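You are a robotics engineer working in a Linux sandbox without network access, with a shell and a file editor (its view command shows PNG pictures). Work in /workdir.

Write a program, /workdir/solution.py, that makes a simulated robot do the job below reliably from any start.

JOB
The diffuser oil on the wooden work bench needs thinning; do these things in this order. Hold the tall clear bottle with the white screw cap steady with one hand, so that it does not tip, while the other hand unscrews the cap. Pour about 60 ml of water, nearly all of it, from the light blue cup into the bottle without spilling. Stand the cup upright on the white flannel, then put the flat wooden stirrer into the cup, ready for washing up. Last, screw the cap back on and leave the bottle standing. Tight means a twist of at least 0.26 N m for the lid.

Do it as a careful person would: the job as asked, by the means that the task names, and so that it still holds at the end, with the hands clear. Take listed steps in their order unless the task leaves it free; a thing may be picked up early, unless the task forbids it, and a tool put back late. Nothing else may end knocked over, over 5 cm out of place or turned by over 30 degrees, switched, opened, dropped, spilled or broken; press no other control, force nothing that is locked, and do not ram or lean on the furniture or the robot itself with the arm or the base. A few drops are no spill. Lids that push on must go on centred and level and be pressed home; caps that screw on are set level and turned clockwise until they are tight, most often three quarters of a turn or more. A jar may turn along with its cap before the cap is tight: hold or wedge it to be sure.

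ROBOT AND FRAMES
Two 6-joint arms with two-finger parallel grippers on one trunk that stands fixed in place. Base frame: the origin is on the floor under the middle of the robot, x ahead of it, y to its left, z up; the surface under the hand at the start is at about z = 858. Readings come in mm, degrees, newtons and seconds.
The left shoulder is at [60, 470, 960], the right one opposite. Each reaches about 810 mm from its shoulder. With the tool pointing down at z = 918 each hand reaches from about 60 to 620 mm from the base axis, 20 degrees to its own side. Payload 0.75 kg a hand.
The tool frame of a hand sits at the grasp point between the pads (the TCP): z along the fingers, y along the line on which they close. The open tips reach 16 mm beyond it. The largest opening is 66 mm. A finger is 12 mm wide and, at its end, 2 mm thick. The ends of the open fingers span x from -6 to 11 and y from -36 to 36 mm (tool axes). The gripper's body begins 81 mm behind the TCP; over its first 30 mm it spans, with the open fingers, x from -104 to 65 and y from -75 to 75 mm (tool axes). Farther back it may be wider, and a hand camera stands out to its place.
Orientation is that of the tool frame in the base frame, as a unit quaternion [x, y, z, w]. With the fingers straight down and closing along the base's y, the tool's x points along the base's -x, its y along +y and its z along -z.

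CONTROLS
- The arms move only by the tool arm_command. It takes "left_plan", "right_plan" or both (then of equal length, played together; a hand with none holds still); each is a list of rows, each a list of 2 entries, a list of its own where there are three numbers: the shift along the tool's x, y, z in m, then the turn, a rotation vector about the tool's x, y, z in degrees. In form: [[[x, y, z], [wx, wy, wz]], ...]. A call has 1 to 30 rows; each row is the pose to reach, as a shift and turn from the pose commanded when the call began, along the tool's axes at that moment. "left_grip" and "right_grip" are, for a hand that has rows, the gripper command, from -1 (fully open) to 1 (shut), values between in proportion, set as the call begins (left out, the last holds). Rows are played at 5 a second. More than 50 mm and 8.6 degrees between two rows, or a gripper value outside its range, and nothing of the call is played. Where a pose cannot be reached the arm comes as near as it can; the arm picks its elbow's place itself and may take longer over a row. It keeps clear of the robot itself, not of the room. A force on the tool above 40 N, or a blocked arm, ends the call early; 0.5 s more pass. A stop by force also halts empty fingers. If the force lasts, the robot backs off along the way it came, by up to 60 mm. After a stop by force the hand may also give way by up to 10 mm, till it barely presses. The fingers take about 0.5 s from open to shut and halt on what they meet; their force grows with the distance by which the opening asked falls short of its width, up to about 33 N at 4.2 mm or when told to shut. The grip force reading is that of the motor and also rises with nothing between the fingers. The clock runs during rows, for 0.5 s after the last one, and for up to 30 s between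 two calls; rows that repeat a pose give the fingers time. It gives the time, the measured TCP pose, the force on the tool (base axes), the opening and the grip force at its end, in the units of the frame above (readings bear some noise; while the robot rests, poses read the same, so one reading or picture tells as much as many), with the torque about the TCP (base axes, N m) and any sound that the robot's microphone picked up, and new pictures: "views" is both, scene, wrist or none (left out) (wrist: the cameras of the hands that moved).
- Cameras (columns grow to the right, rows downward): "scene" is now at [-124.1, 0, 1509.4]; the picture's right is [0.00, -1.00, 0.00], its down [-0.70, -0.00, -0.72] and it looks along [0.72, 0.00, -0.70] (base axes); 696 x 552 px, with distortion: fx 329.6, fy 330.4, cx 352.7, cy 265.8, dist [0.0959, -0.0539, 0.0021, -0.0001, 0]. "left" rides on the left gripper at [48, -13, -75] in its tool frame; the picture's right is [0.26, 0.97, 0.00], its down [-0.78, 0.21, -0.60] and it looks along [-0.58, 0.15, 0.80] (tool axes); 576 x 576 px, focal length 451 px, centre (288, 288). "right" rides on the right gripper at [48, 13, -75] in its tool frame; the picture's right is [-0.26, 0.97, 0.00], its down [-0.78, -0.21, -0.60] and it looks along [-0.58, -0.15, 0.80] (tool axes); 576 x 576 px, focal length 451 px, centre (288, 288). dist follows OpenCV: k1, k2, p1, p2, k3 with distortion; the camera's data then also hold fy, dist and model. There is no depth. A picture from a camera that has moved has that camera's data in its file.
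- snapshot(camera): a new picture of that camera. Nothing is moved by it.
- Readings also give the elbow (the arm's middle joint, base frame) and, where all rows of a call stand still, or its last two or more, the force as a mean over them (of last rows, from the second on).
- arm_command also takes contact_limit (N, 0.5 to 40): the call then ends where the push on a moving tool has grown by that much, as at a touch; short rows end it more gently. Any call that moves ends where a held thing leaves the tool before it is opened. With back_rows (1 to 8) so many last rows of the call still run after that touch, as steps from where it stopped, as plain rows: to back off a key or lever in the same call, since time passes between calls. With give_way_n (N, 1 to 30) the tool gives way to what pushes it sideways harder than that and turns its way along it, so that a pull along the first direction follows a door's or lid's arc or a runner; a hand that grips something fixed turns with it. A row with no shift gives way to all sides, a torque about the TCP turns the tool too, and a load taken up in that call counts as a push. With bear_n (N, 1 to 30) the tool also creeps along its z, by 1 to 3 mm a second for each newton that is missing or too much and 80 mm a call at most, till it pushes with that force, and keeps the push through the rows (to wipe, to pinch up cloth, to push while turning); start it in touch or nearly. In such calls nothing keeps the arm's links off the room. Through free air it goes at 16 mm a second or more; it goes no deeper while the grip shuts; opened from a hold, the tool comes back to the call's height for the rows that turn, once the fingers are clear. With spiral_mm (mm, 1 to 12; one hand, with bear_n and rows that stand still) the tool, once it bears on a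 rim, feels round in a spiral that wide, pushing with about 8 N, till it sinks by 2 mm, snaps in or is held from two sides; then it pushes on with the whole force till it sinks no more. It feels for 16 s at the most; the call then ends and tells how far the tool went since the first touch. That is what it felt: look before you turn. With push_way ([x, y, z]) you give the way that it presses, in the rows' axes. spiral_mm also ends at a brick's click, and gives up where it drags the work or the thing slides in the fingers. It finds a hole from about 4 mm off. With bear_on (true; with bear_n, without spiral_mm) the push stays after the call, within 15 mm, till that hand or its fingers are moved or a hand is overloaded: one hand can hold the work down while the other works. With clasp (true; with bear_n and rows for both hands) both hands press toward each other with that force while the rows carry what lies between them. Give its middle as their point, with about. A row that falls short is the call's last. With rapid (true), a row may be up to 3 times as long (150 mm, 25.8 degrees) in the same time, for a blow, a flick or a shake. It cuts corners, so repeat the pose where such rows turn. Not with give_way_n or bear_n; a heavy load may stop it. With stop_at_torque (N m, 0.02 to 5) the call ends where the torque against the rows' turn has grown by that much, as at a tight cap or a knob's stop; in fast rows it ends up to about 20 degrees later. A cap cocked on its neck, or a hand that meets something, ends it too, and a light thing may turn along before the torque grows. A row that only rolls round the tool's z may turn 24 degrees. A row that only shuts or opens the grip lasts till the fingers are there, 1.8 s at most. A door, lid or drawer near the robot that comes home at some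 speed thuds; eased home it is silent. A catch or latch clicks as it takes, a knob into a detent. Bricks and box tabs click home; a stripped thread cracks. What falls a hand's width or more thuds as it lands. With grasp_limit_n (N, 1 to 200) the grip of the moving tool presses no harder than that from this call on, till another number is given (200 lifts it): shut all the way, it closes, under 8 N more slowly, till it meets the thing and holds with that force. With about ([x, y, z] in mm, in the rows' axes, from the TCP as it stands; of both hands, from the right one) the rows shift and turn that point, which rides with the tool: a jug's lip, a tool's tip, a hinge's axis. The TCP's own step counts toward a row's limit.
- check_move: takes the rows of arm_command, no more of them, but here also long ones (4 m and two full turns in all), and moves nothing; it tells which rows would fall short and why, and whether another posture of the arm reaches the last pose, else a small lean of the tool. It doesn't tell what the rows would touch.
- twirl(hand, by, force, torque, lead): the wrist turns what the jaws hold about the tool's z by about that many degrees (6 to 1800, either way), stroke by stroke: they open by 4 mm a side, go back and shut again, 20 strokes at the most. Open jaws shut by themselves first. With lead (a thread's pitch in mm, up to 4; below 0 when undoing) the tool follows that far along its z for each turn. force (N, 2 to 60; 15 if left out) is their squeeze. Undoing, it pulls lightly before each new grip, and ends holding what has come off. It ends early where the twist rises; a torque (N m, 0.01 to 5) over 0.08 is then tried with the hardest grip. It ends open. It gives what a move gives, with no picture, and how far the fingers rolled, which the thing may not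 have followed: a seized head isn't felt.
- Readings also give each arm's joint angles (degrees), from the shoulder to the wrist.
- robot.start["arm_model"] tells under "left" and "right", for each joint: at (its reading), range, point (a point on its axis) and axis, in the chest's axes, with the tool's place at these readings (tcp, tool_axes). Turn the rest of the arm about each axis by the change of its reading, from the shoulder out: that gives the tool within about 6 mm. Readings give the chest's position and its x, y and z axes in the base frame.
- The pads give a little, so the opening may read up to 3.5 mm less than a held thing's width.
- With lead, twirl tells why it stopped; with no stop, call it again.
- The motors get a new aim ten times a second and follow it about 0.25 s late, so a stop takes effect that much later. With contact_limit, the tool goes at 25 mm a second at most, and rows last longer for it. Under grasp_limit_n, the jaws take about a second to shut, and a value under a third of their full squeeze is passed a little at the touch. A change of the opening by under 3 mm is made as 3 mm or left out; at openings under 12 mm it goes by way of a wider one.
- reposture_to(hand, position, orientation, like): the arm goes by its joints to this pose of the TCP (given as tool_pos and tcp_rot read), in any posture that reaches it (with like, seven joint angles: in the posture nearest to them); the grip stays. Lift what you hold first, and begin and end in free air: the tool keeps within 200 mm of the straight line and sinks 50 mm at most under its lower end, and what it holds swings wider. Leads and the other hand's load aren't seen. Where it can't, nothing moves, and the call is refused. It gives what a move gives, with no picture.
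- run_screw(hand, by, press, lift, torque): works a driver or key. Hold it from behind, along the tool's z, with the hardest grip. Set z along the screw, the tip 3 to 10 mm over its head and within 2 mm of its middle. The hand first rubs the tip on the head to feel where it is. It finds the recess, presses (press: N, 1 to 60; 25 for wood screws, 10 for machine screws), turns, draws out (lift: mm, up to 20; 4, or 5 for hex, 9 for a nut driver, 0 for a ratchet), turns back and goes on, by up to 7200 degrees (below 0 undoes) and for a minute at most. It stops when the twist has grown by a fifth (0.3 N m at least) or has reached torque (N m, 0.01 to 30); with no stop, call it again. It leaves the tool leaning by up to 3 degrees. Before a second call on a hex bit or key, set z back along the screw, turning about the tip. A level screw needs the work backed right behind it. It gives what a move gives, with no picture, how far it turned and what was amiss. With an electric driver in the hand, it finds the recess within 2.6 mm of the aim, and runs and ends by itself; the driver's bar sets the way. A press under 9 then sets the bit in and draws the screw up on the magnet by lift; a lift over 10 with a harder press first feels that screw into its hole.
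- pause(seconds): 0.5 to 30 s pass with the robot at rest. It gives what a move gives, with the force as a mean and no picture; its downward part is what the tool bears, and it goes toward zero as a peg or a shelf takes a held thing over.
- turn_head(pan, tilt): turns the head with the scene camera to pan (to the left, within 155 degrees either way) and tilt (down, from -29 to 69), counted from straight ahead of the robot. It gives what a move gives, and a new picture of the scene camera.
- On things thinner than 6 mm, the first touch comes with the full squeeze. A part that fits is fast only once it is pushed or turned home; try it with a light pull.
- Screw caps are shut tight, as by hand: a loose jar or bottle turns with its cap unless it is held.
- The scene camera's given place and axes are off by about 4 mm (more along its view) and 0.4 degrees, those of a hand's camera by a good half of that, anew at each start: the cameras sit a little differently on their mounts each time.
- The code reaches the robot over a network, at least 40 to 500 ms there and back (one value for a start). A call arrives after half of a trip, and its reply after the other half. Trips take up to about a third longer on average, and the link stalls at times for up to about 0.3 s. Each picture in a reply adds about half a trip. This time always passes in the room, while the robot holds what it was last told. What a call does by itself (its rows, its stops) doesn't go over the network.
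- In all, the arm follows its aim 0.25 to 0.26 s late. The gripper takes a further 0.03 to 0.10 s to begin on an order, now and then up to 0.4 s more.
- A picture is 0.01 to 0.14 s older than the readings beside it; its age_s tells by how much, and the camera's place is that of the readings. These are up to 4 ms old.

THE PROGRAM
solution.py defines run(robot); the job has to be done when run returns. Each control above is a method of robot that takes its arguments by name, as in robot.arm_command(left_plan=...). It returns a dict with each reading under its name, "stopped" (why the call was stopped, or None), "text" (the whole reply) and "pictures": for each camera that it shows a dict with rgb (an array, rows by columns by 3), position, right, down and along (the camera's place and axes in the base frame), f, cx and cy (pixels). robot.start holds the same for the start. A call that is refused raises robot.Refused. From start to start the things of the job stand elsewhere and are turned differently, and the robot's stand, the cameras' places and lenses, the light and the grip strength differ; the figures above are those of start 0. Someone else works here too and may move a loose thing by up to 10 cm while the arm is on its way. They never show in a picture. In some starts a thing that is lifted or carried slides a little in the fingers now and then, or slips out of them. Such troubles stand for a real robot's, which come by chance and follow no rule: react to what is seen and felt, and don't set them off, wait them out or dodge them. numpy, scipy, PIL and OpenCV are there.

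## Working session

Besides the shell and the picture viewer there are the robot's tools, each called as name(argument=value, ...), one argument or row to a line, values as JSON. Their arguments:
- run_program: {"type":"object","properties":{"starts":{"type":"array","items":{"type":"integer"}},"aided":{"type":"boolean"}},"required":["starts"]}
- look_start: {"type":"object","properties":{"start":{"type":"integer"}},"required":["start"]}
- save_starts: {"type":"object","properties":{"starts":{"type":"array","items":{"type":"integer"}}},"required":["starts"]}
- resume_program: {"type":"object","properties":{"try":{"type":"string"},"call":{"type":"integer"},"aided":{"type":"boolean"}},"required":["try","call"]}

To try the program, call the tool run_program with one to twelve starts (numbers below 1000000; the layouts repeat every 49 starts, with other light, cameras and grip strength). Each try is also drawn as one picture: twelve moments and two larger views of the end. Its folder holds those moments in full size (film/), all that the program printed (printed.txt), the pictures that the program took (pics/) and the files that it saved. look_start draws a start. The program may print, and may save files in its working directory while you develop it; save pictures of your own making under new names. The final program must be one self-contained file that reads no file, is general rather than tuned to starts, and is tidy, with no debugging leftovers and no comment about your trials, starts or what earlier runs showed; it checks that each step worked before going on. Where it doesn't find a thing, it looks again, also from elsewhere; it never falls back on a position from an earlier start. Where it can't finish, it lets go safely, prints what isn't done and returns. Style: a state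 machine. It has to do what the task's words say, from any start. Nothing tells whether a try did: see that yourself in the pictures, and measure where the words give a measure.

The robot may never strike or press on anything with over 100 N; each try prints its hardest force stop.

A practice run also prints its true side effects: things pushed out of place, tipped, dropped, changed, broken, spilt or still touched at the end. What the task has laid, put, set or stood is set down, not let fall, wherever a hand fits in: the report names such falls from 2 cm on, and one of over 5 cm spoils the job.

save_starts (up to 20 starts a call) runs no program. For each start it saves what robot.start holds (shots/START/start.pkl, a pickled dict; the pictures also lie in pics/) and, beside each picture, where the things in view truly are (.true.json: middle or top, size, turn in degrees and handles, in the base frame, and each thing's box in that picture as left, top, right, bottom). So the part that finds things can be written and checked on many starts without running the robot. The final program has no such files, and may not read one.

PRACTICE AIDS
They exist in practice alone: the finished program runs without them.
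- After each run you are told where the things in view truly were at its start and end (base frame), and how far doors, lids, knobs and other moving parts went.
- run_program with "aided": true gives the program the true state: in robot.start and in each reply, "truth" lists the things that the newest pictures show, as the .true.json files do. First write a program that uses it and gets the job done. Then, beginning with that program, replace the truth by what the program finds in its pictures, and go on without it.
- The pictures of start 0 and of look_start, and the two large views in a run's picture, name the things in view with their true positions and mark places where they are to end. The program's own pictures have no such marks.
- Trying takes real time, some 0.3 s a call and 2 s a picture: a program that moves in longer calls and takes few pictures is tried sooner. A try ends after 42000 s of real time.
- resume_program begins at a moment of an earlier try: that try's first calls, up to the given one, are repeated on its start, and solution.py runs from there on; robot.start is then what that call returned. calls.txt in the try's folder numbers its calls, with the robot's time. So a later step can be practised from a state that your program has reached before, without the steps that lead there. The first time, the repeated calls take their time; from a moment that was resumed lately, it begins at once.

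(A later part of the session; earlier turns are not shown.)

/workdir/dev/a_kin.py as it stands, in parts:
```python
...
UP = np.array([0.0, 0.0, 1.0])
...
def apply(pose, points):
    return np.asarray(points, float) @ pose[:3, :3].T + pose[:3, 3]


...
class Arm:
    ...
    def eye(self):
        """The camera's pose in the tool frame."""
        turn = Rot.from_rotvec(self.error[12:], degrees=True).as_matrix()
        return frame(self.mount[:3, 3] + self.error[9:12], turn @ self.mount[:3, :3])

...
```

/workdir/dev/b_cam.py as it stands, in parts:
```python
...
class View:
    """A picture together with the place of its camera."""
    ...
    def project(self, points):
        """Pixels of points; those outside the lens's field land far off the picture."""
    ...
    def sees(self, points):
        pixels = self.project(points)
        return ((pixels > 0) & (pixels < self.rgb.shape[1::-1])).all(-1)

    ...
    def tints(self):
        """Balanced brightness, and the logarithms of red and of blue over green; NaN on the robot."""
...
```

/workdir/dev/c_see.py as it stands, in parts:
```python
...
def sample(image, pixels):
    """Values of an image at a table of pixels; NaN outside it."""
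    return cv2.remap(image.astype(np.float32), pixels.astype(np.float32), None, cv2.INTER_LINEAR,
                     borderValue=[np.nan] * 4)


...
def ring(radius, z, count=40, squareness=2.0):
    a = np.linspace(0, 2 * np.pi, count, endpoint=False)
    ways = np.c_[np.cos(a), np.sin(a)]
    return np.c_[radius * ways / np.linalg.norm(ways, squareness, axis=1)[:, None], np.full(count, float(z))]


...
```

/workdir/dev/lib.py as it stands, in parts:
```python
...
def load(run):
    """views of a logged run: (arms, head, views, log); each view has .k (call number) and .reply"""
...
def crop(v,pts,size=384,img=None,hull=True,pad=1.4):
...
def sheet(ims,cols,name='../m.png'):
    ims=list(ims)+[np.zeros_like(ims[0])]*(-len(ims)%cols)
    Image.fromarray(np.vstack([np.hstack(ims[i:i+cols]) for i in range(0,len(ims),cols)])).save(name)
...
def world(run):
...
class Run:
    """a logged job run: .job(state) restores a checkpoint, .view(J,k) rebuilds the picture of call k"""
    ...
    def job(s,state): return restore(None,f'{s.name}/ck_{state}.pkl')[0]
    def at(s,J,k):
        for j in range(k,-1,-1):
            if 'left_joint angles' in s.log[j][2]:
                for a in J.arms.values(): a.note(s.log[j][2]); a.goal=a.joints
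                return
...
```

```bash
cd /workdir/dev; cat lib.py fits.py dry.py ed.py; ls /workdir/runs; cat /workdir/runs/025_start3/say.txt | cut -c1-150
```

```text
import os
os.environ['OMP_NUM_THREADS']='1'; os.environ['OPENBLAS_NUM_THREADS']='1'
import glob,sys
_here=os.path.dirname(os.path.abspath(__file__))
for _f in sorted(glob.glob(_here+'/[a-z]_*.py'))+[_here+'/devlog.py']:
    exec(compile(open(_f).read(),_f,'exec'))
def load(run):
    """views of a logged run: (arms, head, views, log); each view has .k (call number) and .reply"""
    log=pickle.load(open(run+'/log.pkl','rb'))
    arms={h:Arm(h,log[0][2]) for h in HANDS}; head=Head(); views=[]
    for k,(n,kw,r) in enumerate(log):
        for a in arms.values():
            if a.name+'_joint angles' in r: a.note(r)
        for c,p in r['pictures'].items():
            v=View(p,head if c=='scene' else arms[c]); v.k=k; v.reply=r; v.cam=c; views.append(v)
    return arms,head,views,log
from PIL import Image
def prep(run):
    arms,head,views,log=load(run); cs=[*arms.values(),head]
    if os.path.exists(run+'/cal.pkl'):
        errs,X=pickle.load(open(run+'/cal.pkl','rb'))
        for c,e in zip(cs,errs): c.error=e
    else:
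        X=calibrate(views[3:23],cs); pickle.dump(([c.error for c in cs],X),open(run+'/cal.pkl','wb'))
    for v in views: v.place()
    balance(views[3:23],860.)
    return arms,head,views,log,X
def crop(v,pts,size=384,img=None,hull=True,pad=1.4):
    px=v.project(pts); c=(px.min(0)+px.max(0))/2; r=max(20,(px.max(0)-px.min(0)).max()/2*pad)
    if r>288: c=np.array([288,288.]); r=288
    s=size/(2*r); M=np.array([[s,0,size/2-s*c[0]],[0,s,size/2-s*c[1]]])
    if img is None: img=v.rgb
    elif img.ndim==2: img=np.repeat((np.nan_to_num(img,nan=.3)*255).astype(np.uint8)[...,None],3,2)
    o=cv2.warpAffine(img,M,(size,size),flags=cv2.INTER_CUBIC)
    if hull: px=v.project(outline(v,pts)[0]@pts)
    for p in px*s+M[:,2]: cv2.circle(o,(int(round(p[0])),int(round(p[1]))),1,(255,0,0),-1)
    return o
def sheet(ims,cols,name='../m.png'):
    ims=list(ims)+[np.zeros_like(ims[0])]*(-len(ims)%cols)
    Image.fromarray(np.vstack([np.hstack(ims[i:i+cols]) for i in range(0,len(ims),cols)])).save(name)
def resumed(run,base):
    """views of a resumed run, with the calibration of the base run"""
    arms,head,_,_,_=prep('/workdir/runs/'+base); log=pickle.load(open('/workdir/runs/'+run+'/log.pkl','rb')); views=[]
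    for k,(n,kw,r) in enumerate(log):
        for a in arms.values():
            if a.name+'_joint angles' in r: a.note(r)
        for c,p in r['pictures'].items():
            v=View(p,head if c=='scene' else arms[c]); v.k=k; v.reply=r; v.cam=c; views.append(v)
    return arms,head,views,log
NAMES={'bottle':'oil bottle','cup':'beaker','stirrer':'stirrer','flannel':'flannel'}
def tru(log,n):
    for _,_,r in log[:26]:
        for t in r.get('truth',[]):
            if NAMES[n] in t['name'] and (n!='flannel' or min(np.ptp(np.array(t['corners'])[:,:2],axis=0))>140): return t
def world(run):
    f='/workdir/runs/'+run+'/things.pkl'
    arms,head,views,log,X=prep('/workdir/runs/'+run); views=views[3:23]
    T=[Cup(),Bottle(),Stirrer(),Flannel()]
    if not os.path.exists(f):
        z=np.percentile(X[(X[:,0]>200)&(X[:,0]<800)&(abs(X[:,2]-860)<30),2],20)
        pickle.dump([locate(t,views,level_grid((170,-700),(730,700),z),4)[0] for t in T],open(f,'wb'))
    for t,p in zip(T,pickle.load(open(f,'rb'))): t.pose=p
    return arms,head,views,log,T
class Run:
    """a logged job run: .job(state) restores a checkpoint, .view(J,k) rebuilds the picture of call k"""
    def __init__(s,name): s.name=name; s.log=pickle.load(open(f'/workdir/runs/{name}/log.pkl','rb'))
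    def job(s,state): return restore(None,f'{s.name}/ck_{state}.pkl')[0]
    def at(s,J,k):
        for j in range(k,-1,-1):
            if 'left_joint angles' in s.log[j][2]:
                for a in J.arms.values(): a.note(s.log[j][2]); a.goal=a.joints
                return
    def view(s,J,k):
        s.at(J,k); (c,p),=s.log[k][2]['pictures'].items(); return View(p,J.arms.get(c,J.head))
    def truth(s,k,name):
        for j in range(k,-1,-1):
            t=truth(s.log[j][2],name)
            if t: return t
def six(a,b): d=np.linalg.inv(a)@b; return np.r_[d[:3,3],Rot.from_matrix(d[:3,:3]).as_rotvec(degrees=True)]
import sys,pickle,numpy as np,cv2
from PIL import Image
# usage: fits.py run size cols k1 k2 ...   (k = call number of a logged fit, or pK for the raw picture of call K)
run='/workdir/runs/'+sys.argv[1]; size=int(sys.argv[2]); cols=int(sys.argv[3])
log=pickle.load(open(run+'/log.pkl','rb')); F=pickle.load(open(run+'/fits.pkl','rb')); ims=[]
def put(o,t): cv2.putText(o,t,(3,12),0,.45,(255,255,0),1); ims.append(o)
for a in sys.argv[4:]:
    if a[0]=='p':
        for c,p in log[int(a[1:])][2]['pictures'].items(): put(cv2.resize(np.asarray(p['rgb'],np.uint8),(size,size),interpolation=cv2.INTER_AREA),a+c)
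        continue
    by={}
    for k,tag,vs in F:
        if k==int(a):
            for t,px in vs: by.setdefault(t,[]).append((tag,px))
    for (k,c),l in by.items():
        if any(t!='loc' for t,_ in l): l=[x for x in l if x[0]!='loc']
        img=np.asarray(log[k][2]['pictures'][c]['rgb'],np.uint8); px=np.concatenate([p for _,p in l]); q=np.clip(px,0,img.shape[1::-1])
        m=(q.min(0)+q.max(0))/2; r=max(25,np.ptp(q,axis=0).max()*.6)
        if r>288: m=np.array([288,288.]); r=288
        s=size/2/r; M=np.array([[s,0,size/2-s*m[0]],[0,s,size/2-s*m[1]]]); o=cv2.warpAffine(img,M,(size,size),flags=cv2.INTER_CUBIC)
        for p in (px*s+M[:,2])[::1 if s>1 else 2]: cv2.rectangle(o,(int(p[0]),int(p[1])),(int(p[0])+1,int(p[1])+1),(255,0,0),-1)
        put(o,f'{a} {l[0][0]} {c}')
ims+=[np.zeros_like(ims[0])]*(-len(ims)%cols)
Image.fromarray(np.vstack([np.hstack(ims[i:i+cols]) for i in range(0,len(ims),cols)])).save('/workdir/m.png')
from lib import *
import json
def layout(n):
    T={}
    for f in glob.glob(f'/workdir/shots/{n}/pics/*.true.json'):
        t=json.load(open(f))
        for x in (t if isinstance(t,list) else t['things']):
            for k,s in NAMES.items():
                if s in x['name'] and (k!='flannel' or min(np.ptp(np.array(x['corners'])[:,:2],axis=0))>140 and x['centre'][1]>-560): T[k]=x
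    return T
class FakeBench(Bench):
    def __init__(self,z,things):
        self.z=z; self.grid=level_grid((100,-800),(900,800),z,8.)
        sp=np.concatenate([t.spheres for t in things]); self.sides=min(-600,sp[:,1].min()-70),max(600,sp[:,1].max()+120)
        back=max(t.place[0] for t in things[:2])+55; depth=self.grid[...,0]-(back-290); levels=np.arange(0,440,8.)
        h=np.where(depth>290,40,0)+np.where((depth>340)&(self.grid[...,1]<100),220,0)
        self.bare=np.maximum(np.minimum(depth,290-depth),0); self.distances=ndimage.distance_transform_edt(~(h[...,None]>levels))*8
class R: pass
def job(n):
    r=R(); r.start=pickle.load(open(f'/workdir/shots/{n}/start.pkl','rb')); J=Job(r); T=layout(n); z=T['cup']['foot_top_z'][0]
    for t in J.things[:4]: t.pose=turned(frame([*T[t.name]['centre'][:2],z]),T[t.name].get('yaw',0))
    J.bench=FakeBench(z,J.things[:4]); return J
def c(p): return '%4.1f'%p.cost if p else '  - '
if __name__=='__main__':
  for n in range(int(sys.argv[1]),int(sys.argv[2])):
    t0=time.time(); J=job(n); A=list(J.arms.values()); o='%2d'%n
    def best(f,th): return '/'.join(c(cheapest(f(a,h) for _,h in th.grips)) for a in A)
    o+=' scr'+best(J.screwing,J.cap)+' cup'+'/'.join(c(next(J.graspings(a,J.cup,J.cup.grips),None)) for a in A)
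    J.cup.pose=None; o+=' pour'+best(J.pouring,J.cup)+' fl'+best(J.standing,J.cup); J.cup.pose=raised(J.flannel.pose,4)
    o+=' st'+'/'.join(c(next(J.graspings(a,J.stirrer,J.stirrer.grips),None)) for a in A); J.stirrer.pose=None
    print(o+' dip'+best(J.dipping,J.stirrer),'%.0fs'%(time.time()-t0))
class Ed:
    def __init__(s,f): s.f='/workdir/dev/'+f; s.s=open(s.f).read()
    def __enter__(s): return s
    def __exit__(s,t,*a):
        if t is None: open(s.f,'w').write(s.s)
    def rep(s,a,b,n=1):
        assert s.s.count(a)==n,(s.s.count(a),a)
        s.s=s.s.replace(a,b)
    def span(s,a,b,new):
        i=s.s.index(a); j=s.s.index(b,i) if b else len(s.s)
        s.s=s.s[:i]+new+s.s[j:]
003_start0
004_start0
004_start49
005_start0
006_start5
007_start5
008_start5
009_start5
010_start5
011_start5
012_start5
013_start5
014_start5
015_start5
016_start5
017_start5
018_start5
019_start5
020_start5
021_start5
022_start12
022_start16
022_start19
022_start29
022_start37
022_start7
023_start16
024_start30
025_start1
025_start16
025_start3
025_start9
026_start3
   0 == calibrate_arms 0s
  24 == find_things 99s
  24 locate cup [422.4 331.4 850.3] 0.71 
  24 locate bottle [527.  -36.5 850.6] 0.57 
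  24 locate stirrer [400.5  84.9 850. ] 0.71 
  24 locate flannel [ 424.4 -234.6  852.4] 0.65 
  24 == bring_bottle_near 111s
  24 == unscrew 112s
  27 confirm fit [ 0.9  2.8  1.6  0.  -0.  -0.9] 0.88 
  27 locate bottle [527.5 -33.6 852.2] 0.63 [0.5 2.9 1.6]
  29 surround fit [-0.6 -0.7 -0.1 -0.  -0.   0.6] 0.84 
  33 surround fit [ 1.4  0.3 -0.3 -0.  -0.   0.2] 0.86 
  37 shut left bottle 35.70 [ 0.5  0.1  0.1 -0.3  0.3 -0.2]
  41 straddle_cap held cap [-2.6 -0.2 -0.7  0.5 -0.4 -0. ] 0.70
  45 shut right cap 35.70 [ 0.  -0.5  0.5  0.2  0.3 -0.3]
  49 shut right cap 35.50 [ 0.7 -1.2  0.8  0.4  0.3  0.1]
  54 shut right cap 35.50 [ 0.2 -1.   0.4  0.3  0.2  0.3]
  60 shut right cap 35.50 [ 0.7  0.   0.3 -0.1  0.2 -0.4]
  66 shut right cap 35.50 [-3.7 -0.4 -2.1 -0.  -0.2 -0. ]
  72 shut right cap 35.80 [-3.8 -0.7 -4.6  0.1 -0.5  0.4]
  78 shut right cap 36.20 [-3.6 -0.4 -2.4 -0.1 -0.2  0.5]
  80 shift_cap 12 True [ 1.1 -1.7  1.4]
  82 check_hold held cap [ 3.3 -0.2 -3.  -0.4  1.  -0. ] 0.91
  83 bottle_twist fit [ 2.   0.1 -0.1  0.   0.  -0.8] 0.91 Mz 0.07 -0.22
  86 == lay_cap_aside 415s
  88 check_hold held cap [-1.7  0.   0.1 -0.5  1.3  0. ] 0.73
  96 let_go right [380.  -40.  850.3]
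  97 == pour 454s
 100 confirm fit [ 0.7  0.1 -0.7  0.   0.  -0. ] 0.91 
 100 locate cup [423.1 331.5 849.7] 0.75 [ 0.7  0.1 -0.6]
 102 surround fit [ 0.5  1.2  1.3 -0.   0.  -0. ] 0.83 
 105 surround fit [-0.3 -0.7  0.9 -0.  -0.  -0. ] 0.72 
 107 shut left cup 57.30 [ 0.9  0.6  1.  -0.1 -0.1  0. ]
 109 check_hold held cup [-4.7 -0.8  0.5 -0.3  0.9 -0. ] 0.91
 111 check_hold held cup [-4.2  0.3 -0.3  0.3  0.4  0. ] 0.90
 119 let_go left [380.  160.  850.3]
 124 confirm fit [ 3.4  2.7  0.7  0.   0.  -0. ] 0.94 
 124 locate cup [381.6 164.5 850.7] 0.76 [1.6 4.5 0.4]
 126 surround fit [-1.3 -0.9  1.2  0.   0.  -0. ] 0.88 
 130 surround fit [ 0.2  0.3  0.6 -0.  -0.  -0. ] 0.86 
 134 shut right cup 58.20 [-6.9 -1.4 -3.1  0.3 -0.4 -0.3]
 136 check_hold held cup [ 1.   2.8 -1.9  0.1  5.5  0. ] 0.38
 146 confirm fit [-0.3 -0.8 -1.2  0.   0.  -0. ] 0.86 
 146 locate bottle [530.1 -34.1 850.7] 0.72 [-0.1 -0.7 -1.1]
 147 check_hold held cup [ -1.2   0.4 -17.6   0.1  -3.5  -0. ] 0.88
 147 sight_up fit [ 0.   0.1  0.   0.   0.  -0.1] 0.86 
 147 sight_up held cup [ 3.9  3.4  6.5  1.2  0.5 -0.1] 0.85
 147 offset [-6.6 -0.2 -3.4]
 157 == stand_cup 1076s
 161 confirm fit [ 5.3  1.6  4.3 -0.   0.  -1.2] 0.55 
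 161 locate flannel [ 424.1 -229.6  855.6] 0.50 [-0.2  5.   3.2]
 162 check_hold held cup [ 1.9  0.1  0.2  0.4 -3.1  0. ] 0.92
 167 let_go right [ 424.4 -234.6  856.4]
 170 confirm fit [ 2.2  0.  -0.4 -0.  -0.  -0. ] 0.98 
 170 locate cup [ 424.6 -232.4  856.1] 0.67 [ 0.3  2.2 -0.3]
 171 == dip_stirrer 1191s
 174 confirm fit [ 1.2  1.1 -1.3 -0.  -0.   0.3] 0.84 
 174 locate stirrer [400.9  86.2 849.2] 0.82 [ 0.4  1.4 -0.8]
 177 surround fit [ 5.2 -1.2 -0.6 -0.  -0.  -0.2] 0.82 
 179 surround fit [-1.6  0.9  0.2 -0.  -0.   0.2] 0.86 
 183 shut right stirrer 10.90 [-3.9  3.  -3.2 -0.5 -0.6 -0.4]
 185 check_hold held stirrer [ 3.4 -0.2 -5.9 -0.  -0.7  0.5] 0.55
 194 confirm fit [-1.5 -0.8 -0.8  0.  -0.  -0. ] 1.00 
 194 locate cup [ 425.2 -234.   855.3] 0.66 [ 0.6 -1.6 -0.7]
 195 check_hold held stirrer [-1.1  0.   0.3  0.   0.3 -0.2] 0.66
 195 sight_up fit [-0.  -0.  -0.   0.  -0.  -0.7] 1.00 
 195 sight_up held stirrer [ 0.5 -2.6  8.  -0.4  0.3  0.7] 0.52
 195 offset [ 4.1 -6.2 -2.3]
 200 let_go right [ 446.7 -257.5  942.2]
 203 == screw_on 1322s
 207 confirm fit [ 1.1  2.3  1.   0.  -0.   0. ] 1.00 
 207 locate cap [381.6 -37.6 850.9] 0.90 [1.6 2.4 0.6]
 210 surround fit [-0.2 -0.3 -0.3 -0.   0.   0. ] 1.00 
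 213 surround fit [ 0.4 -0.5 -0.6 -0.   0.   0. ] 0.99 
 217 shut right cap 36.00 [ 0.6 -0.4  0.4  0.1 -0.1  0. ]
 219 check_hold held cap [ 0.4 -0.2 -0.6  0.4  4.9 -0. ] 0.74
 230 confirm fit [-0.9 -1.8 -1.4  0.  -0.  -2. ] 0.74 
 230 locate bottle [529.4 -36.1 849.3] 0.60 [-0.7 -1.9 -1.3]
 231 check_hold held cap [ 0.9 -0.  -0.5  0.5 -0.2  0. ] 0.82
 231 sight_up fit [ 0.  -0.1 -0.2  0.  -0.  -0.1] 0.75 
 231 sight_up held cap [-0.5 -0.7  2.5 -0.3 -3.9 -0.1] 0.64
 231 offset [-0.4  0.8 -2.4]
 235 confirm fit [-0.2  1.3  1.1  0.  -0.   2.2] 0.86 
 235 locate bottle [529.2 -35.1 850. ] 0.73 [-0.3  1.1  1. ]
 237 surround fit [ 0.1 -0.4  0.9 -0.  -0.   0.2] 0.84 
 239 surround fit [ 0.5  0.5  0.2 -0.  -0.   0.1] 0.85 
 241 shut left bottle 34.10 [ 2.3 -1.2  0.9 -0.   0.3 -0.1]
 243 check_hold held cap [-0.2  0.1 -0.   0.3  0.4  0. ] 0.77
 248 shift_cap -13 False [ 0.9 -0.4 12.3]
 248 TROUBLE the cap does not go onto the neck
 248 screw_on1463 < run1572
```

View /workdir/start0/pics/000_scene.png

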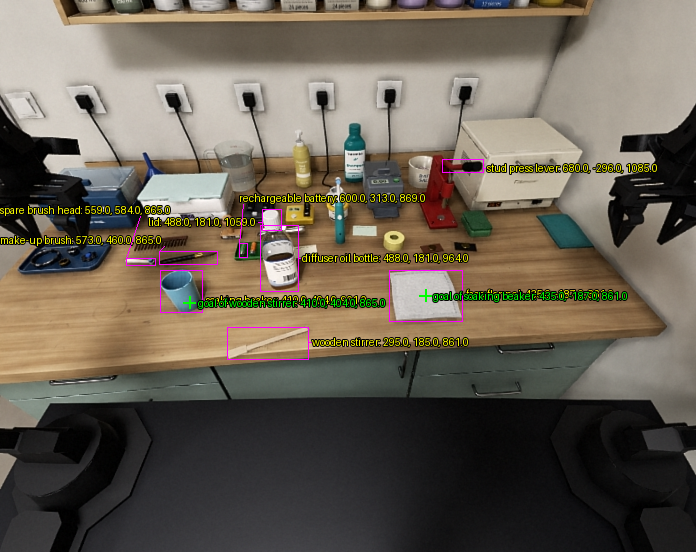

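```bash
cd /workdir/dev; cat exp13.py; cat ../runs/026_start3/printed.txt | cut -c1-900; cat slide.py; cat t3.py; cat t2.py; ls ../runs/025_start3 ../runs/025_start1; ls ../shots | tr '\n' ' '
```

```text
def run(robot):
    r=robot.start
    def st(s,r):
        b,l=truth(r,'oil bottle'),truth(r,'lid'); print(s,r['right_tool_pos'],r['right_force'],np.subtract(l['centre'],b['centre']),l['tilt'],b['tilt'])
    Rm=Rot.from_quat(r['right_tcp_rot']).as_matrix(); st('0',r)
    r=robot.arm_command(right_plan=[[[0,0,0],[0,0,0]]]*5,bear_n=8,spiral_mm=5,push_way=(Rm.T@[0,0,-1.]).tolist()); st('sp',r); print(r['clock']-robot.start['clock'],r['stopped'],[l for l in r['text'].split('\n') if 'mm' in l][:3])
0 [527.5, -41.9, 1093.6] [-11.0, -7.7, -0.1] [ -3.  -1. 122.] 5 0
sp [532.1, -41.5, 1069.7] [-3.2, -3.2, 1.0] [ 0.  0. 99.] 3 0
6.2000000000000455 stopped in row 5 (right hand): it sank and bears again, or is held from two sides; the commanded pose is now the measured one ['stopped in row 5 (right hand): it sank and bears again, or is held from two sides; the commanded pose is now the measured one']
from lib import *
import re
np.set_printoptions(precision=0)
for name in sys.argv[1:]:
    R=Run(name); J=R.job(sorted(glob.glob(f'/workdir/runs/{name}/ck_*'))[0].split('ck_')[1][:-4])
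    for l in open(f'/workdir/runs/{name}/say.txt'):
        m=re.match(r' *(\d+) shut (\w+) (cup|stirrer)',l)
        if not m: continue
        k=int(m[1])-1; a=J.arms[m[2]]; o=f'{name[4:]} {m[2]} {m[3]}'; last=None
        for j in range(k,len(R.log)):
            R.at(J,j); t=truth(R.log[j][2],NAMES[m[3]])
            if j>k and a.opening>(62 if m[3]=='cup' else 20): break
            if t:
                p=apply(getattr(J,m[3]).grips[0][1]@np.linalg.inv(a.pose),t['centre'])
                if last is None or np.linalg.norm(p-last)>2.2: o+=f' {j}:{p}t{t["tilt"]}'; last=p
        print(o.replace('.','').replace('  ',' '))
from lib import *
import re
ims=[]
for name in ('025_start1','025_start3','025_start16','024_start30'):
    R=Run(name); J=R.job('pour'); L=open(f'/workdir/runs/{name}/say.txt').read().split('\n')
    for i,l in enumerate(L):
        m=re.match(r' *(\d+) shut (\w+) cup',l)
        if not m: continue
        k=int(m[1]); ks=[j for j in range(k) if R.log[j][0]=='snapshot'][-3:]; V=[R.view(J,j) for j in ks]
        t=R.truth(k-1,'beaker'); g=frame([*t['centre'][:2],J.bench.z])
        p,sh=fit_outline(Cup.parts,V,g,[5,5,3,0,0,0]); o=f'{name[4:]} {m[2][0]} yaw-heading {(t["yaw"]-np.degrees(np.arctan2(*V[2].tool[1::-1,2])))%180:.0f} '
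        for v in V[1:]:
            side=unit(np.cross(UP,p[:3,3]-v.origin)); D=np.linalg.norm((p[:3,3]-v.origin)[:2]); rs=[]
            for z in (4,15,30,45,60,75,83):
                rr=np.arange(24,39,.1); w=[]
                for s in (1,-1):
                    pr=sample(colours(v),v.project(p[:3,3]+UP*z+s*side*rr[:,None])[None])[0]; d=np.linalg.norm(ndimage.gaussian_filter1d(pr,2,axis=0,order=1),axis=1)
                    w.append(rr[np.argmax(d)] if np.isfinite(d[:125]).all() else np.nan)
                w=np.mean(w); rs.append(w*D/np.hypot(D,w))
            o+=str(np.array(rs))
        print(o); v=R.view(J,k+2); ims.append(crop(v,apply(v.tool@np.linalg.inv(R.view(J,ks[-1]).carrier.forward(0*v.read+(R.at(J,k) or J.arms[m[2]].joints)))@p,Cup.parts[0][0]),size=250))
print('model',27.3+np.array([4,15,30,45,60,75,83])*5.4/85.5); sheet(ims,6)
from lib import *
ims=[]
for run in ('022_start7','022_start19','022_start12','022_start37','022_start29','005_start0'):
    arms,head,views,log,T=world(run); t0=time.time()
    B=Bench(views,T[0].place[2],T); H=(B.distances==0).sum(2)*8
    print(time.time()-t0)
    im=cv2.applyColorMap((H*255/304).astype(np.uint8),cv2.COLORMAP_JET)[...,::-1].copy(); im[H==0]=255; im[B.bare>35]=200
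    for t in T:
        c=((t.place-B.grid[0,0])/8).astype(int); im[c[0]-1:c[0]+2,c[1]-1:c[1]+2]=(255,0,255)
    ims.append(cv2.resize(im[::-1,::-1],None,fx=2.5,fy=2.5,interpolation=cv2.INTER_NEAREST))
sheet(ims,3)
../runs/025_start1:
calls.txt
ck_bring_bottle_near.pkl
ck_dip_stirrer.pkl
ck_lay_cap_aside.pkl
ck_pour.pkl
ck_stand_cup.pkl
ck_unscrew.pkl
film
film.png
fits.pkl
log.pkl
pics
printed.txt
say.txt
solution.py

../runs/025_start3:
calls.txt
ck_bring_bottle_near.pkl
ck_dip_stirrer.pkl
ck_lay_cap_aside.pkl
ck_pour.pkl
ck_screw_on.pkl
ck_stand_cup.pkl
ck_unscrew.pkl
film
film.png
fits.pkl
log.pkl
pics
printed.txt
say.txt
solution.py
0 1 10 11 12 13 14 15 16 17 18 19 2 20 21 22 23 24 25 26 27 28 29 3 30 31 32 33 34 35 36 37 38 39 4 5 6 7 8 9 
```

```bash
cd /workdir/dev; for r in 025_start1 025_start16 025_start9; do echo $r; cat /workdir/runs/$r/say.txt | cut -c1-130 | grep -v "locate" | tail -n 42; done
```

```text
025_start1
   0 == calibrate_arms 0s
  24 == find_things 88s
  24 == bring_bottle_near 102s
  24 == unscrew 103s
  27 confirm fit [-1.3 -1.4 -0.4 -0.  -0.  -2.1] 0.90 
  29 surround fit [ 0.8  0.1 -1.   0.  -0.  -0.3] 0.91 
  33 surround fit [-0.3  0.2  0.1  0.  -0.   0.5] 0.89 
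  37 shut right bottle 36.10 [ 1.9  0.7 -0.1  0.1  0.2  0. ]
  41 straddle_cap held cap [ 0.1  3.4  3.3 -0.1  0.5 -0. ] 0.76
  46 shut left cap 35.60 [-4.1  1.2 -1.7 -0.5 -0.3  0.3]
  51 shut left cap 35.60 [-0.8  0.1  0.1  0.3  0.1  0.2]
  56 shut left cap 35.60 [-0.4  0.8  1.   0.4  0.   0.3]
  61 shut left cap 35.60 [-0.4  0.6 -0.2  0.2  0.2  0.1]
  66 shut left cap 35.60 [-0.5  0.5 -0.3  0.1  0.2  0.4]
  68 shift_cap 12 True [-1.3  0.1  2. ]
  70 check_hold held cap [ 0.2  0.5 -0.6 -0.4 -0.7 -0. ] 0.74
  71 bottle_twist fit [ 0.7  1.2  0.2  0.  -0.   3.1] 0.90 Mz -0.19 0.25
  74 == lay_cap_aside 330s
  76 check_hold held cap [ 0.7  0.1  0.  -0.  -0.8  0. ] 0.85
  81 let_go left [500.  320.  856.6]
  82 == pour 362s
  86 confirm fit [-0.  -0.2  1.2  0.   0.   0. ] 0.98 
  88 surround fit [-1.6 -1.7  0.9  0.   0.  -0. ] 0.98 
  91 surround fit [ 0.2 -0.  -0.8  0.   0.   0. ] 0.94 
  95 shut left cup 58.10 [0.2 0.4 0.6 0.1 0.3 0. ]
  97 check_hold held cup [-1.9  0.6  0.2  0.3  1.2 -0. ] 0.96
 108 confirm fit [ 1.2  1.5 -1.2  0.   0.   1.3] 0.83 
 109 check_hold held cup [-0.5 -0.2 -0.3 -0.3  0.5  0. ] 0.89
 109 sight_up fit [-0.  0. -0.  0.  0. -0.] 0.87 
 109 sight_up held cup [ 5.1 -1.7 -4.2  0.8 -2.   0.1] 0.96
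 109 offset [0.3 4.2 1.7]
 119 == stand_cup 864s
 123 confirm fit [-1.6 -2.3  2.  -0.  -0.   1.6] 0.60 
 124 check_hold held cup [ 2.2 -0.  -0.4  0.  -3.3  0. ] 0.96
 132 let_go left [ 452.5 -153.4  862. ]
 135 confirm fit [ 7.6  0.9 -2.9 -0.  -0.  -0. ] 1.00 
 136 == dip_stirrer 1149s
 139 confirm fit [ 1.3  0.7 -1.2  0.  -0.   0. ] 0.91 
 142 surround fit [ 2.5 -0.8 -0.2  0.  -0.  -0.3] 0.90 
 146 surround fit [-1.7  0.2 -0.4  0.  -0.   0.1] 0.87 
 150 TROUBLE the fingers have missed the stirrer
 150 shut1147 < w1541 < pick1153 < fetch1167 < dip_stirrer1435 < run1572
025_start16
  33 shut left bottle 38.20 [-0.8  0.3  0.9 -0.3 -0.   0.2]
  35 check_hold held bottle [ 0.7  0.1  0.2  0.4  0.1 -0.1] 0.54
  37 check_hold held bottle [-0.7  0.6  0.2  0.2  0.3 -0.5] 0.61
  45 let_go left [460.  120.  863.1]
  46 == unscrew 210s
  49 confirm fit [ 0.8  0.6  0.2  0.   0.  -2.4] 0.88 
  51 surround fit [ 1.  -0.  -0.3  0.   0.   0. ] 0.84 
  55 surround fit [ 0.1  0.4 -0.2  0.   0.   0.4] 0.81 
  57 shut right bottle 37.40 [ 1.1  0.7 -0.1 -0.1  0.   0.3]
  61 straddle_cap held cap [ 0.3  1.7 -0.  -0.1 -0.2  0. ] 0.63
  65 shut left cap 36.40 [-0.8  0.8 -0.9  0.3 -0.   0.1]
  70 shut left cap 35.60 [-0.9 -0.3 -0.   0.2 -0.   0. ]
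  75 shut left cap 35.60 [-0.5  0.1 -0.7  0.2 -0.   0.2]
  80 shut left cap 36.20 [-0.8  0.4 -0.7  0.6 -0.   0.3]
  82 shift_cap 12 True [-1.2  0.   2.3]
  84 check_hold held cap [ 0.5  0.4 -0.6 -0.1 -0.3  0. ] 0.86
  85 bottle_twist fit [0.4 0.1 0.7 0.  0.  7.5] 0.66 Mz -0.12 0.14
  88 == lay_cap_aside 390s
  90 check_hold held cap [ 0.1  0.1  0.2  0.2 -0.6 -0. ] 0.92
  94 let_go left [500.  280.  863.1]
  95 == pour 414s
  99 confirm fit [-0.5 -0.1 -0.3 -0.   0.   0. ] 0.99 
 101 surround fit [0.1 0.4 0.7 0.  0.  0. ] 0.90 
 103 surround fit [-0.1  0.   0.2 -0.   0.  -0. ] 0.86 
 107 shut left cup 57.60 [-0.8 -0.3  0.8  0.1 -0.4  0.1]
 109 check_hold held cup [-3.5 -0.3 -0.8 -0.5  1.9 -0. ] 0.89
 116 confirm fit [-0.8  1.4 -1.3 -0.   0.  -1.4] 0.80 
 117 check_hold held cup [ 0.1 -0.1 -0.2 -0.2  0.1 -0.1] 0.85
 117 sight_up fit [-0.   0.1 -0.2 -0.   0.  -0.1] 0.80 
 117 sight_up held cup [ 2.1 -1.1 -0.8  0.2 -1.8 -0.2] 0.92
 117 offset [ 0.3  1.2 -1. ]
 127 == stand_cup 917s
 129 check_hold held cup [ 0.8 -0.1  0.   0.  -1.8 -0. ] 0.95
 133 let_go left [460.    0.  863.1]
 137 confirm fit [ 2.8 -0.2 -0.5 -0.   0.  -0. ] 0.93 
 139 surround fit [-1.1 -0.1  1.4 -0.   0.  -0. ] 1.00 
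 141 surround fit [ 0.4  0.9 -0.3 -0.   0.  -0. ] 0.98 
 144 shut right cup 56.90 [-0.1 -1.4  0.2  0.1 -0.1 -0.3]
 146 check_hold held cup [-3.9  0.6 -0.3  0.1  2.1 -0. ] 0.99
 150 confirm fit [-7.6  8.   4.9 -0.  -0.   0.7] 0.76 
 150 TROUBLE the flannel is not where it was expected
 150 confirm1089 < stand_cup1427 < run1572
025_start9
   0 == calibrate_arms 0s
  24 == find_things 109s
  24 == bring_bottle_near 118s
  24 == unscrew 118s
  25 TROUBLE the right arm was stopped: stopped in row 15 (right hand): the force on the tool passed its limit at 44 N (the readin
  25 move774 < travel1024 < look1061 < surround1133 < steady_bottle1294 < straddle_cap1304 < unscrew1377 < run1572
```

```bash
cd /workdir/dev; cat > t5.py <<'E'
from lib import *
ims=[]
for name in ('022_start7','022_start19','022_start12','022_start37','022_start29','005_start0','025_start1','025_start3','025_start16','024_start30','025_start9','004_start49'):
    try:
        if name[:3] in('024','025'):
            R=Run(name); J=R.job('unscrew'); V=[]
            for k,(n,kw,r) in enumerate(R.log[:104 if name!='025_start1' else 90]):
                R.at(J,k)
                for c,p in r['pictures'].items():
                    if c!='scene': V.append(View(p,J.arms[c]))
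            cup=J.cup.pose
        else:
            arms,head,V,log,T=world(name); cup=T[0].pose; V=[v for v in V if v.on_hand]
    except Exception as e: print(name,e); continue
    c=cup[:3,3]+UP*60
    def sc(v):
        d=v.origin-c; D=np.linalg.norm(d); return (np.degrees(np.arcsin(d[2]/D))-38)/D*v.sees(apply(cup,ring(35,85))).all()*np.isfinite(sample(v.tints[0],v.project(apply(cup,ring(25,85)))[None])).all()
    v=max(V,key=sc); pts=np.concatenate([apply(cup,ring(26.3+z/17.8,z,24)) for z in (36,)]+[apply(cup,ring(33,85.5,12))])
    o=crop(v,pts,size=300,hull=False,pad=.9); cv2.putText(o,name[4:],(3,12),0,.45,(255,255,0),1); ims.append(o)
sheet(ims,4)
E
python3 t5.py; python3 - <<'E'
import pickle
l=pickle.load(open('/workdir/runs/025_start3/log.pkl','rb'))
for t in l[0][2]['truth']:
    if any(s in t['name'] for s in('beaker','bottle','lid')): print(t)
E
```

```text
{'name': 'diffuser oil bottle', 'centre': [525.0, -37.0, 958.0], 'size': [76.0, 76.0, 213.0], 'yaw': -173.0, 'tilt': 0, 'foot_top_z': [851.0, 1064.0]}
{'name': 'soaking beaker', 'centre': [421.0, 330.0, 894.0], 'size': [66.0, 64.0, 85.0], 'yaw': -129.0, 'tilt': 0, 'foot_top_z': [851.0, 936.0]}
```

View /workdir/m.png

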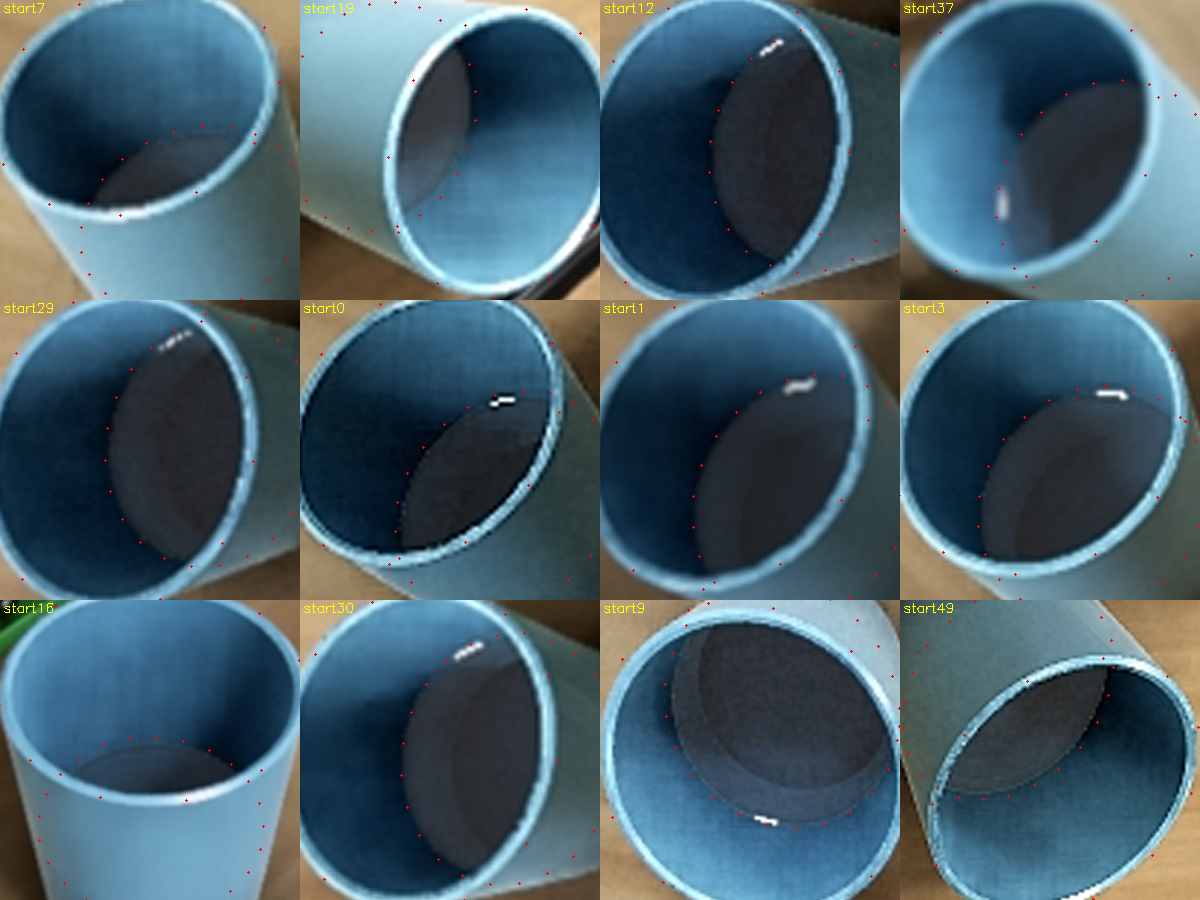

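```bash
cd /workdir/dev; cat > t6.py <<'E'
from lib import *
from scipy.optimize import minimize
ims=[]
for name in ('022_start12','022_start29','005_start0','025_start1','025_start3','024_start30','025_start9','022_start37'):
    if name[:3] in('024','025'):
        R=Run(name); J=R.job('unscrew'); V=[]
        for k,(n,kw,r) in enumerate(R.log[:104 if name!='025_start1' else 90]):
            R.at(J,k)
            for c,p in r['pictures'].items():
                if c!='scene': V.append(View(p,J.arms[c]))
        cup=J.cup.pose
    else:
        arms,head,V,log,T=world(name); cup=T[0].pose; V=[v for v in V if v.on_hand]
    c=cup[:3,3]+UP*60
    def sc(v):
        d=v.origin-c; D=np.linalg.norm(d); return (np.degrees(np.arcsin(d[2]/D))-38)/D*v.sees(apply(cup,ring(35,85))).all()*np.isfinite(sample(v.tints[0],v.project(apply(cup,ring(25,85)))[None])).all()
    v=max(V,key=sc); L=np.log(cv2.GaussianBlur(v.rgb.astype(np.float32),(0,0),.6)+5)
    m=lambda x,y,r,z,im: sample(im,v.project(apply(cup,ring(r,z,90)+[x,y,0]))[None])[0]
    x,y,r=minimize(lambda p:-np.nanmean(m(*p,85,L[...,1])),[0,0,31.5],method='Nelder-Mead',options=dict(initial_simplex=np.r_[np.eye(3),[[0,0,0]]]+[0,0,31])).x
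    rim=v.project(apply(cup,ring(r-2.5,85)+[x,y,0])).astype(np.float32); zs=np.arange(-4,48,.5); P=[]
    vis=lambda z:np.array([cv2.pointPolygonTest(rim,tuple(map(float,p)),0)>0 for p in v.project(apply(cup,ring(26+z/17.8,z,90)+[x,y,0]))])
    lv=np.array([m(x,y,26+z/17.8,z,L[...,2]-L[...,0])[vis(28)].mean() for z in zs]); fl=np.array([m(x,y,26+z/17.8,z,L[...,2])[vis(-2)].mean() for z in zs])
    a=zs[np.gradient(lv).argmax()]; b=zs[np.gradient(fl)[:50].argmax()]
    print(name,'rim r %.1f level %.1f floor %.1f vol %.0f'%(r,a,b,np.pi*(26+(a+b)/35.6)**2*(a-b)/1000))
E
python3 t6.py
```

```text
022_start12 rim r 31.9 level 34.5 floor 9.0 vol 59
022_start29 rim r 31.8 level 34.5 floor 8.0 vol 62
005_start0 rim r 31.7 level 35.0 floor 16.0 vol 45
025_start1 rim r 31.9 level 35.5 floor 9.5 vol 61
025_start3 rim r 31.9 level 35.0 floor 8.5 vol 62
024_start30 rim r 31.7 level 34.5 floor 8.0 vol 62
025_start9 rim r 31.6 level 35.5 floor 8.5 vol 63
022_start37 rim r 31.8 level 36.5 floor 10.0 vol 62
```

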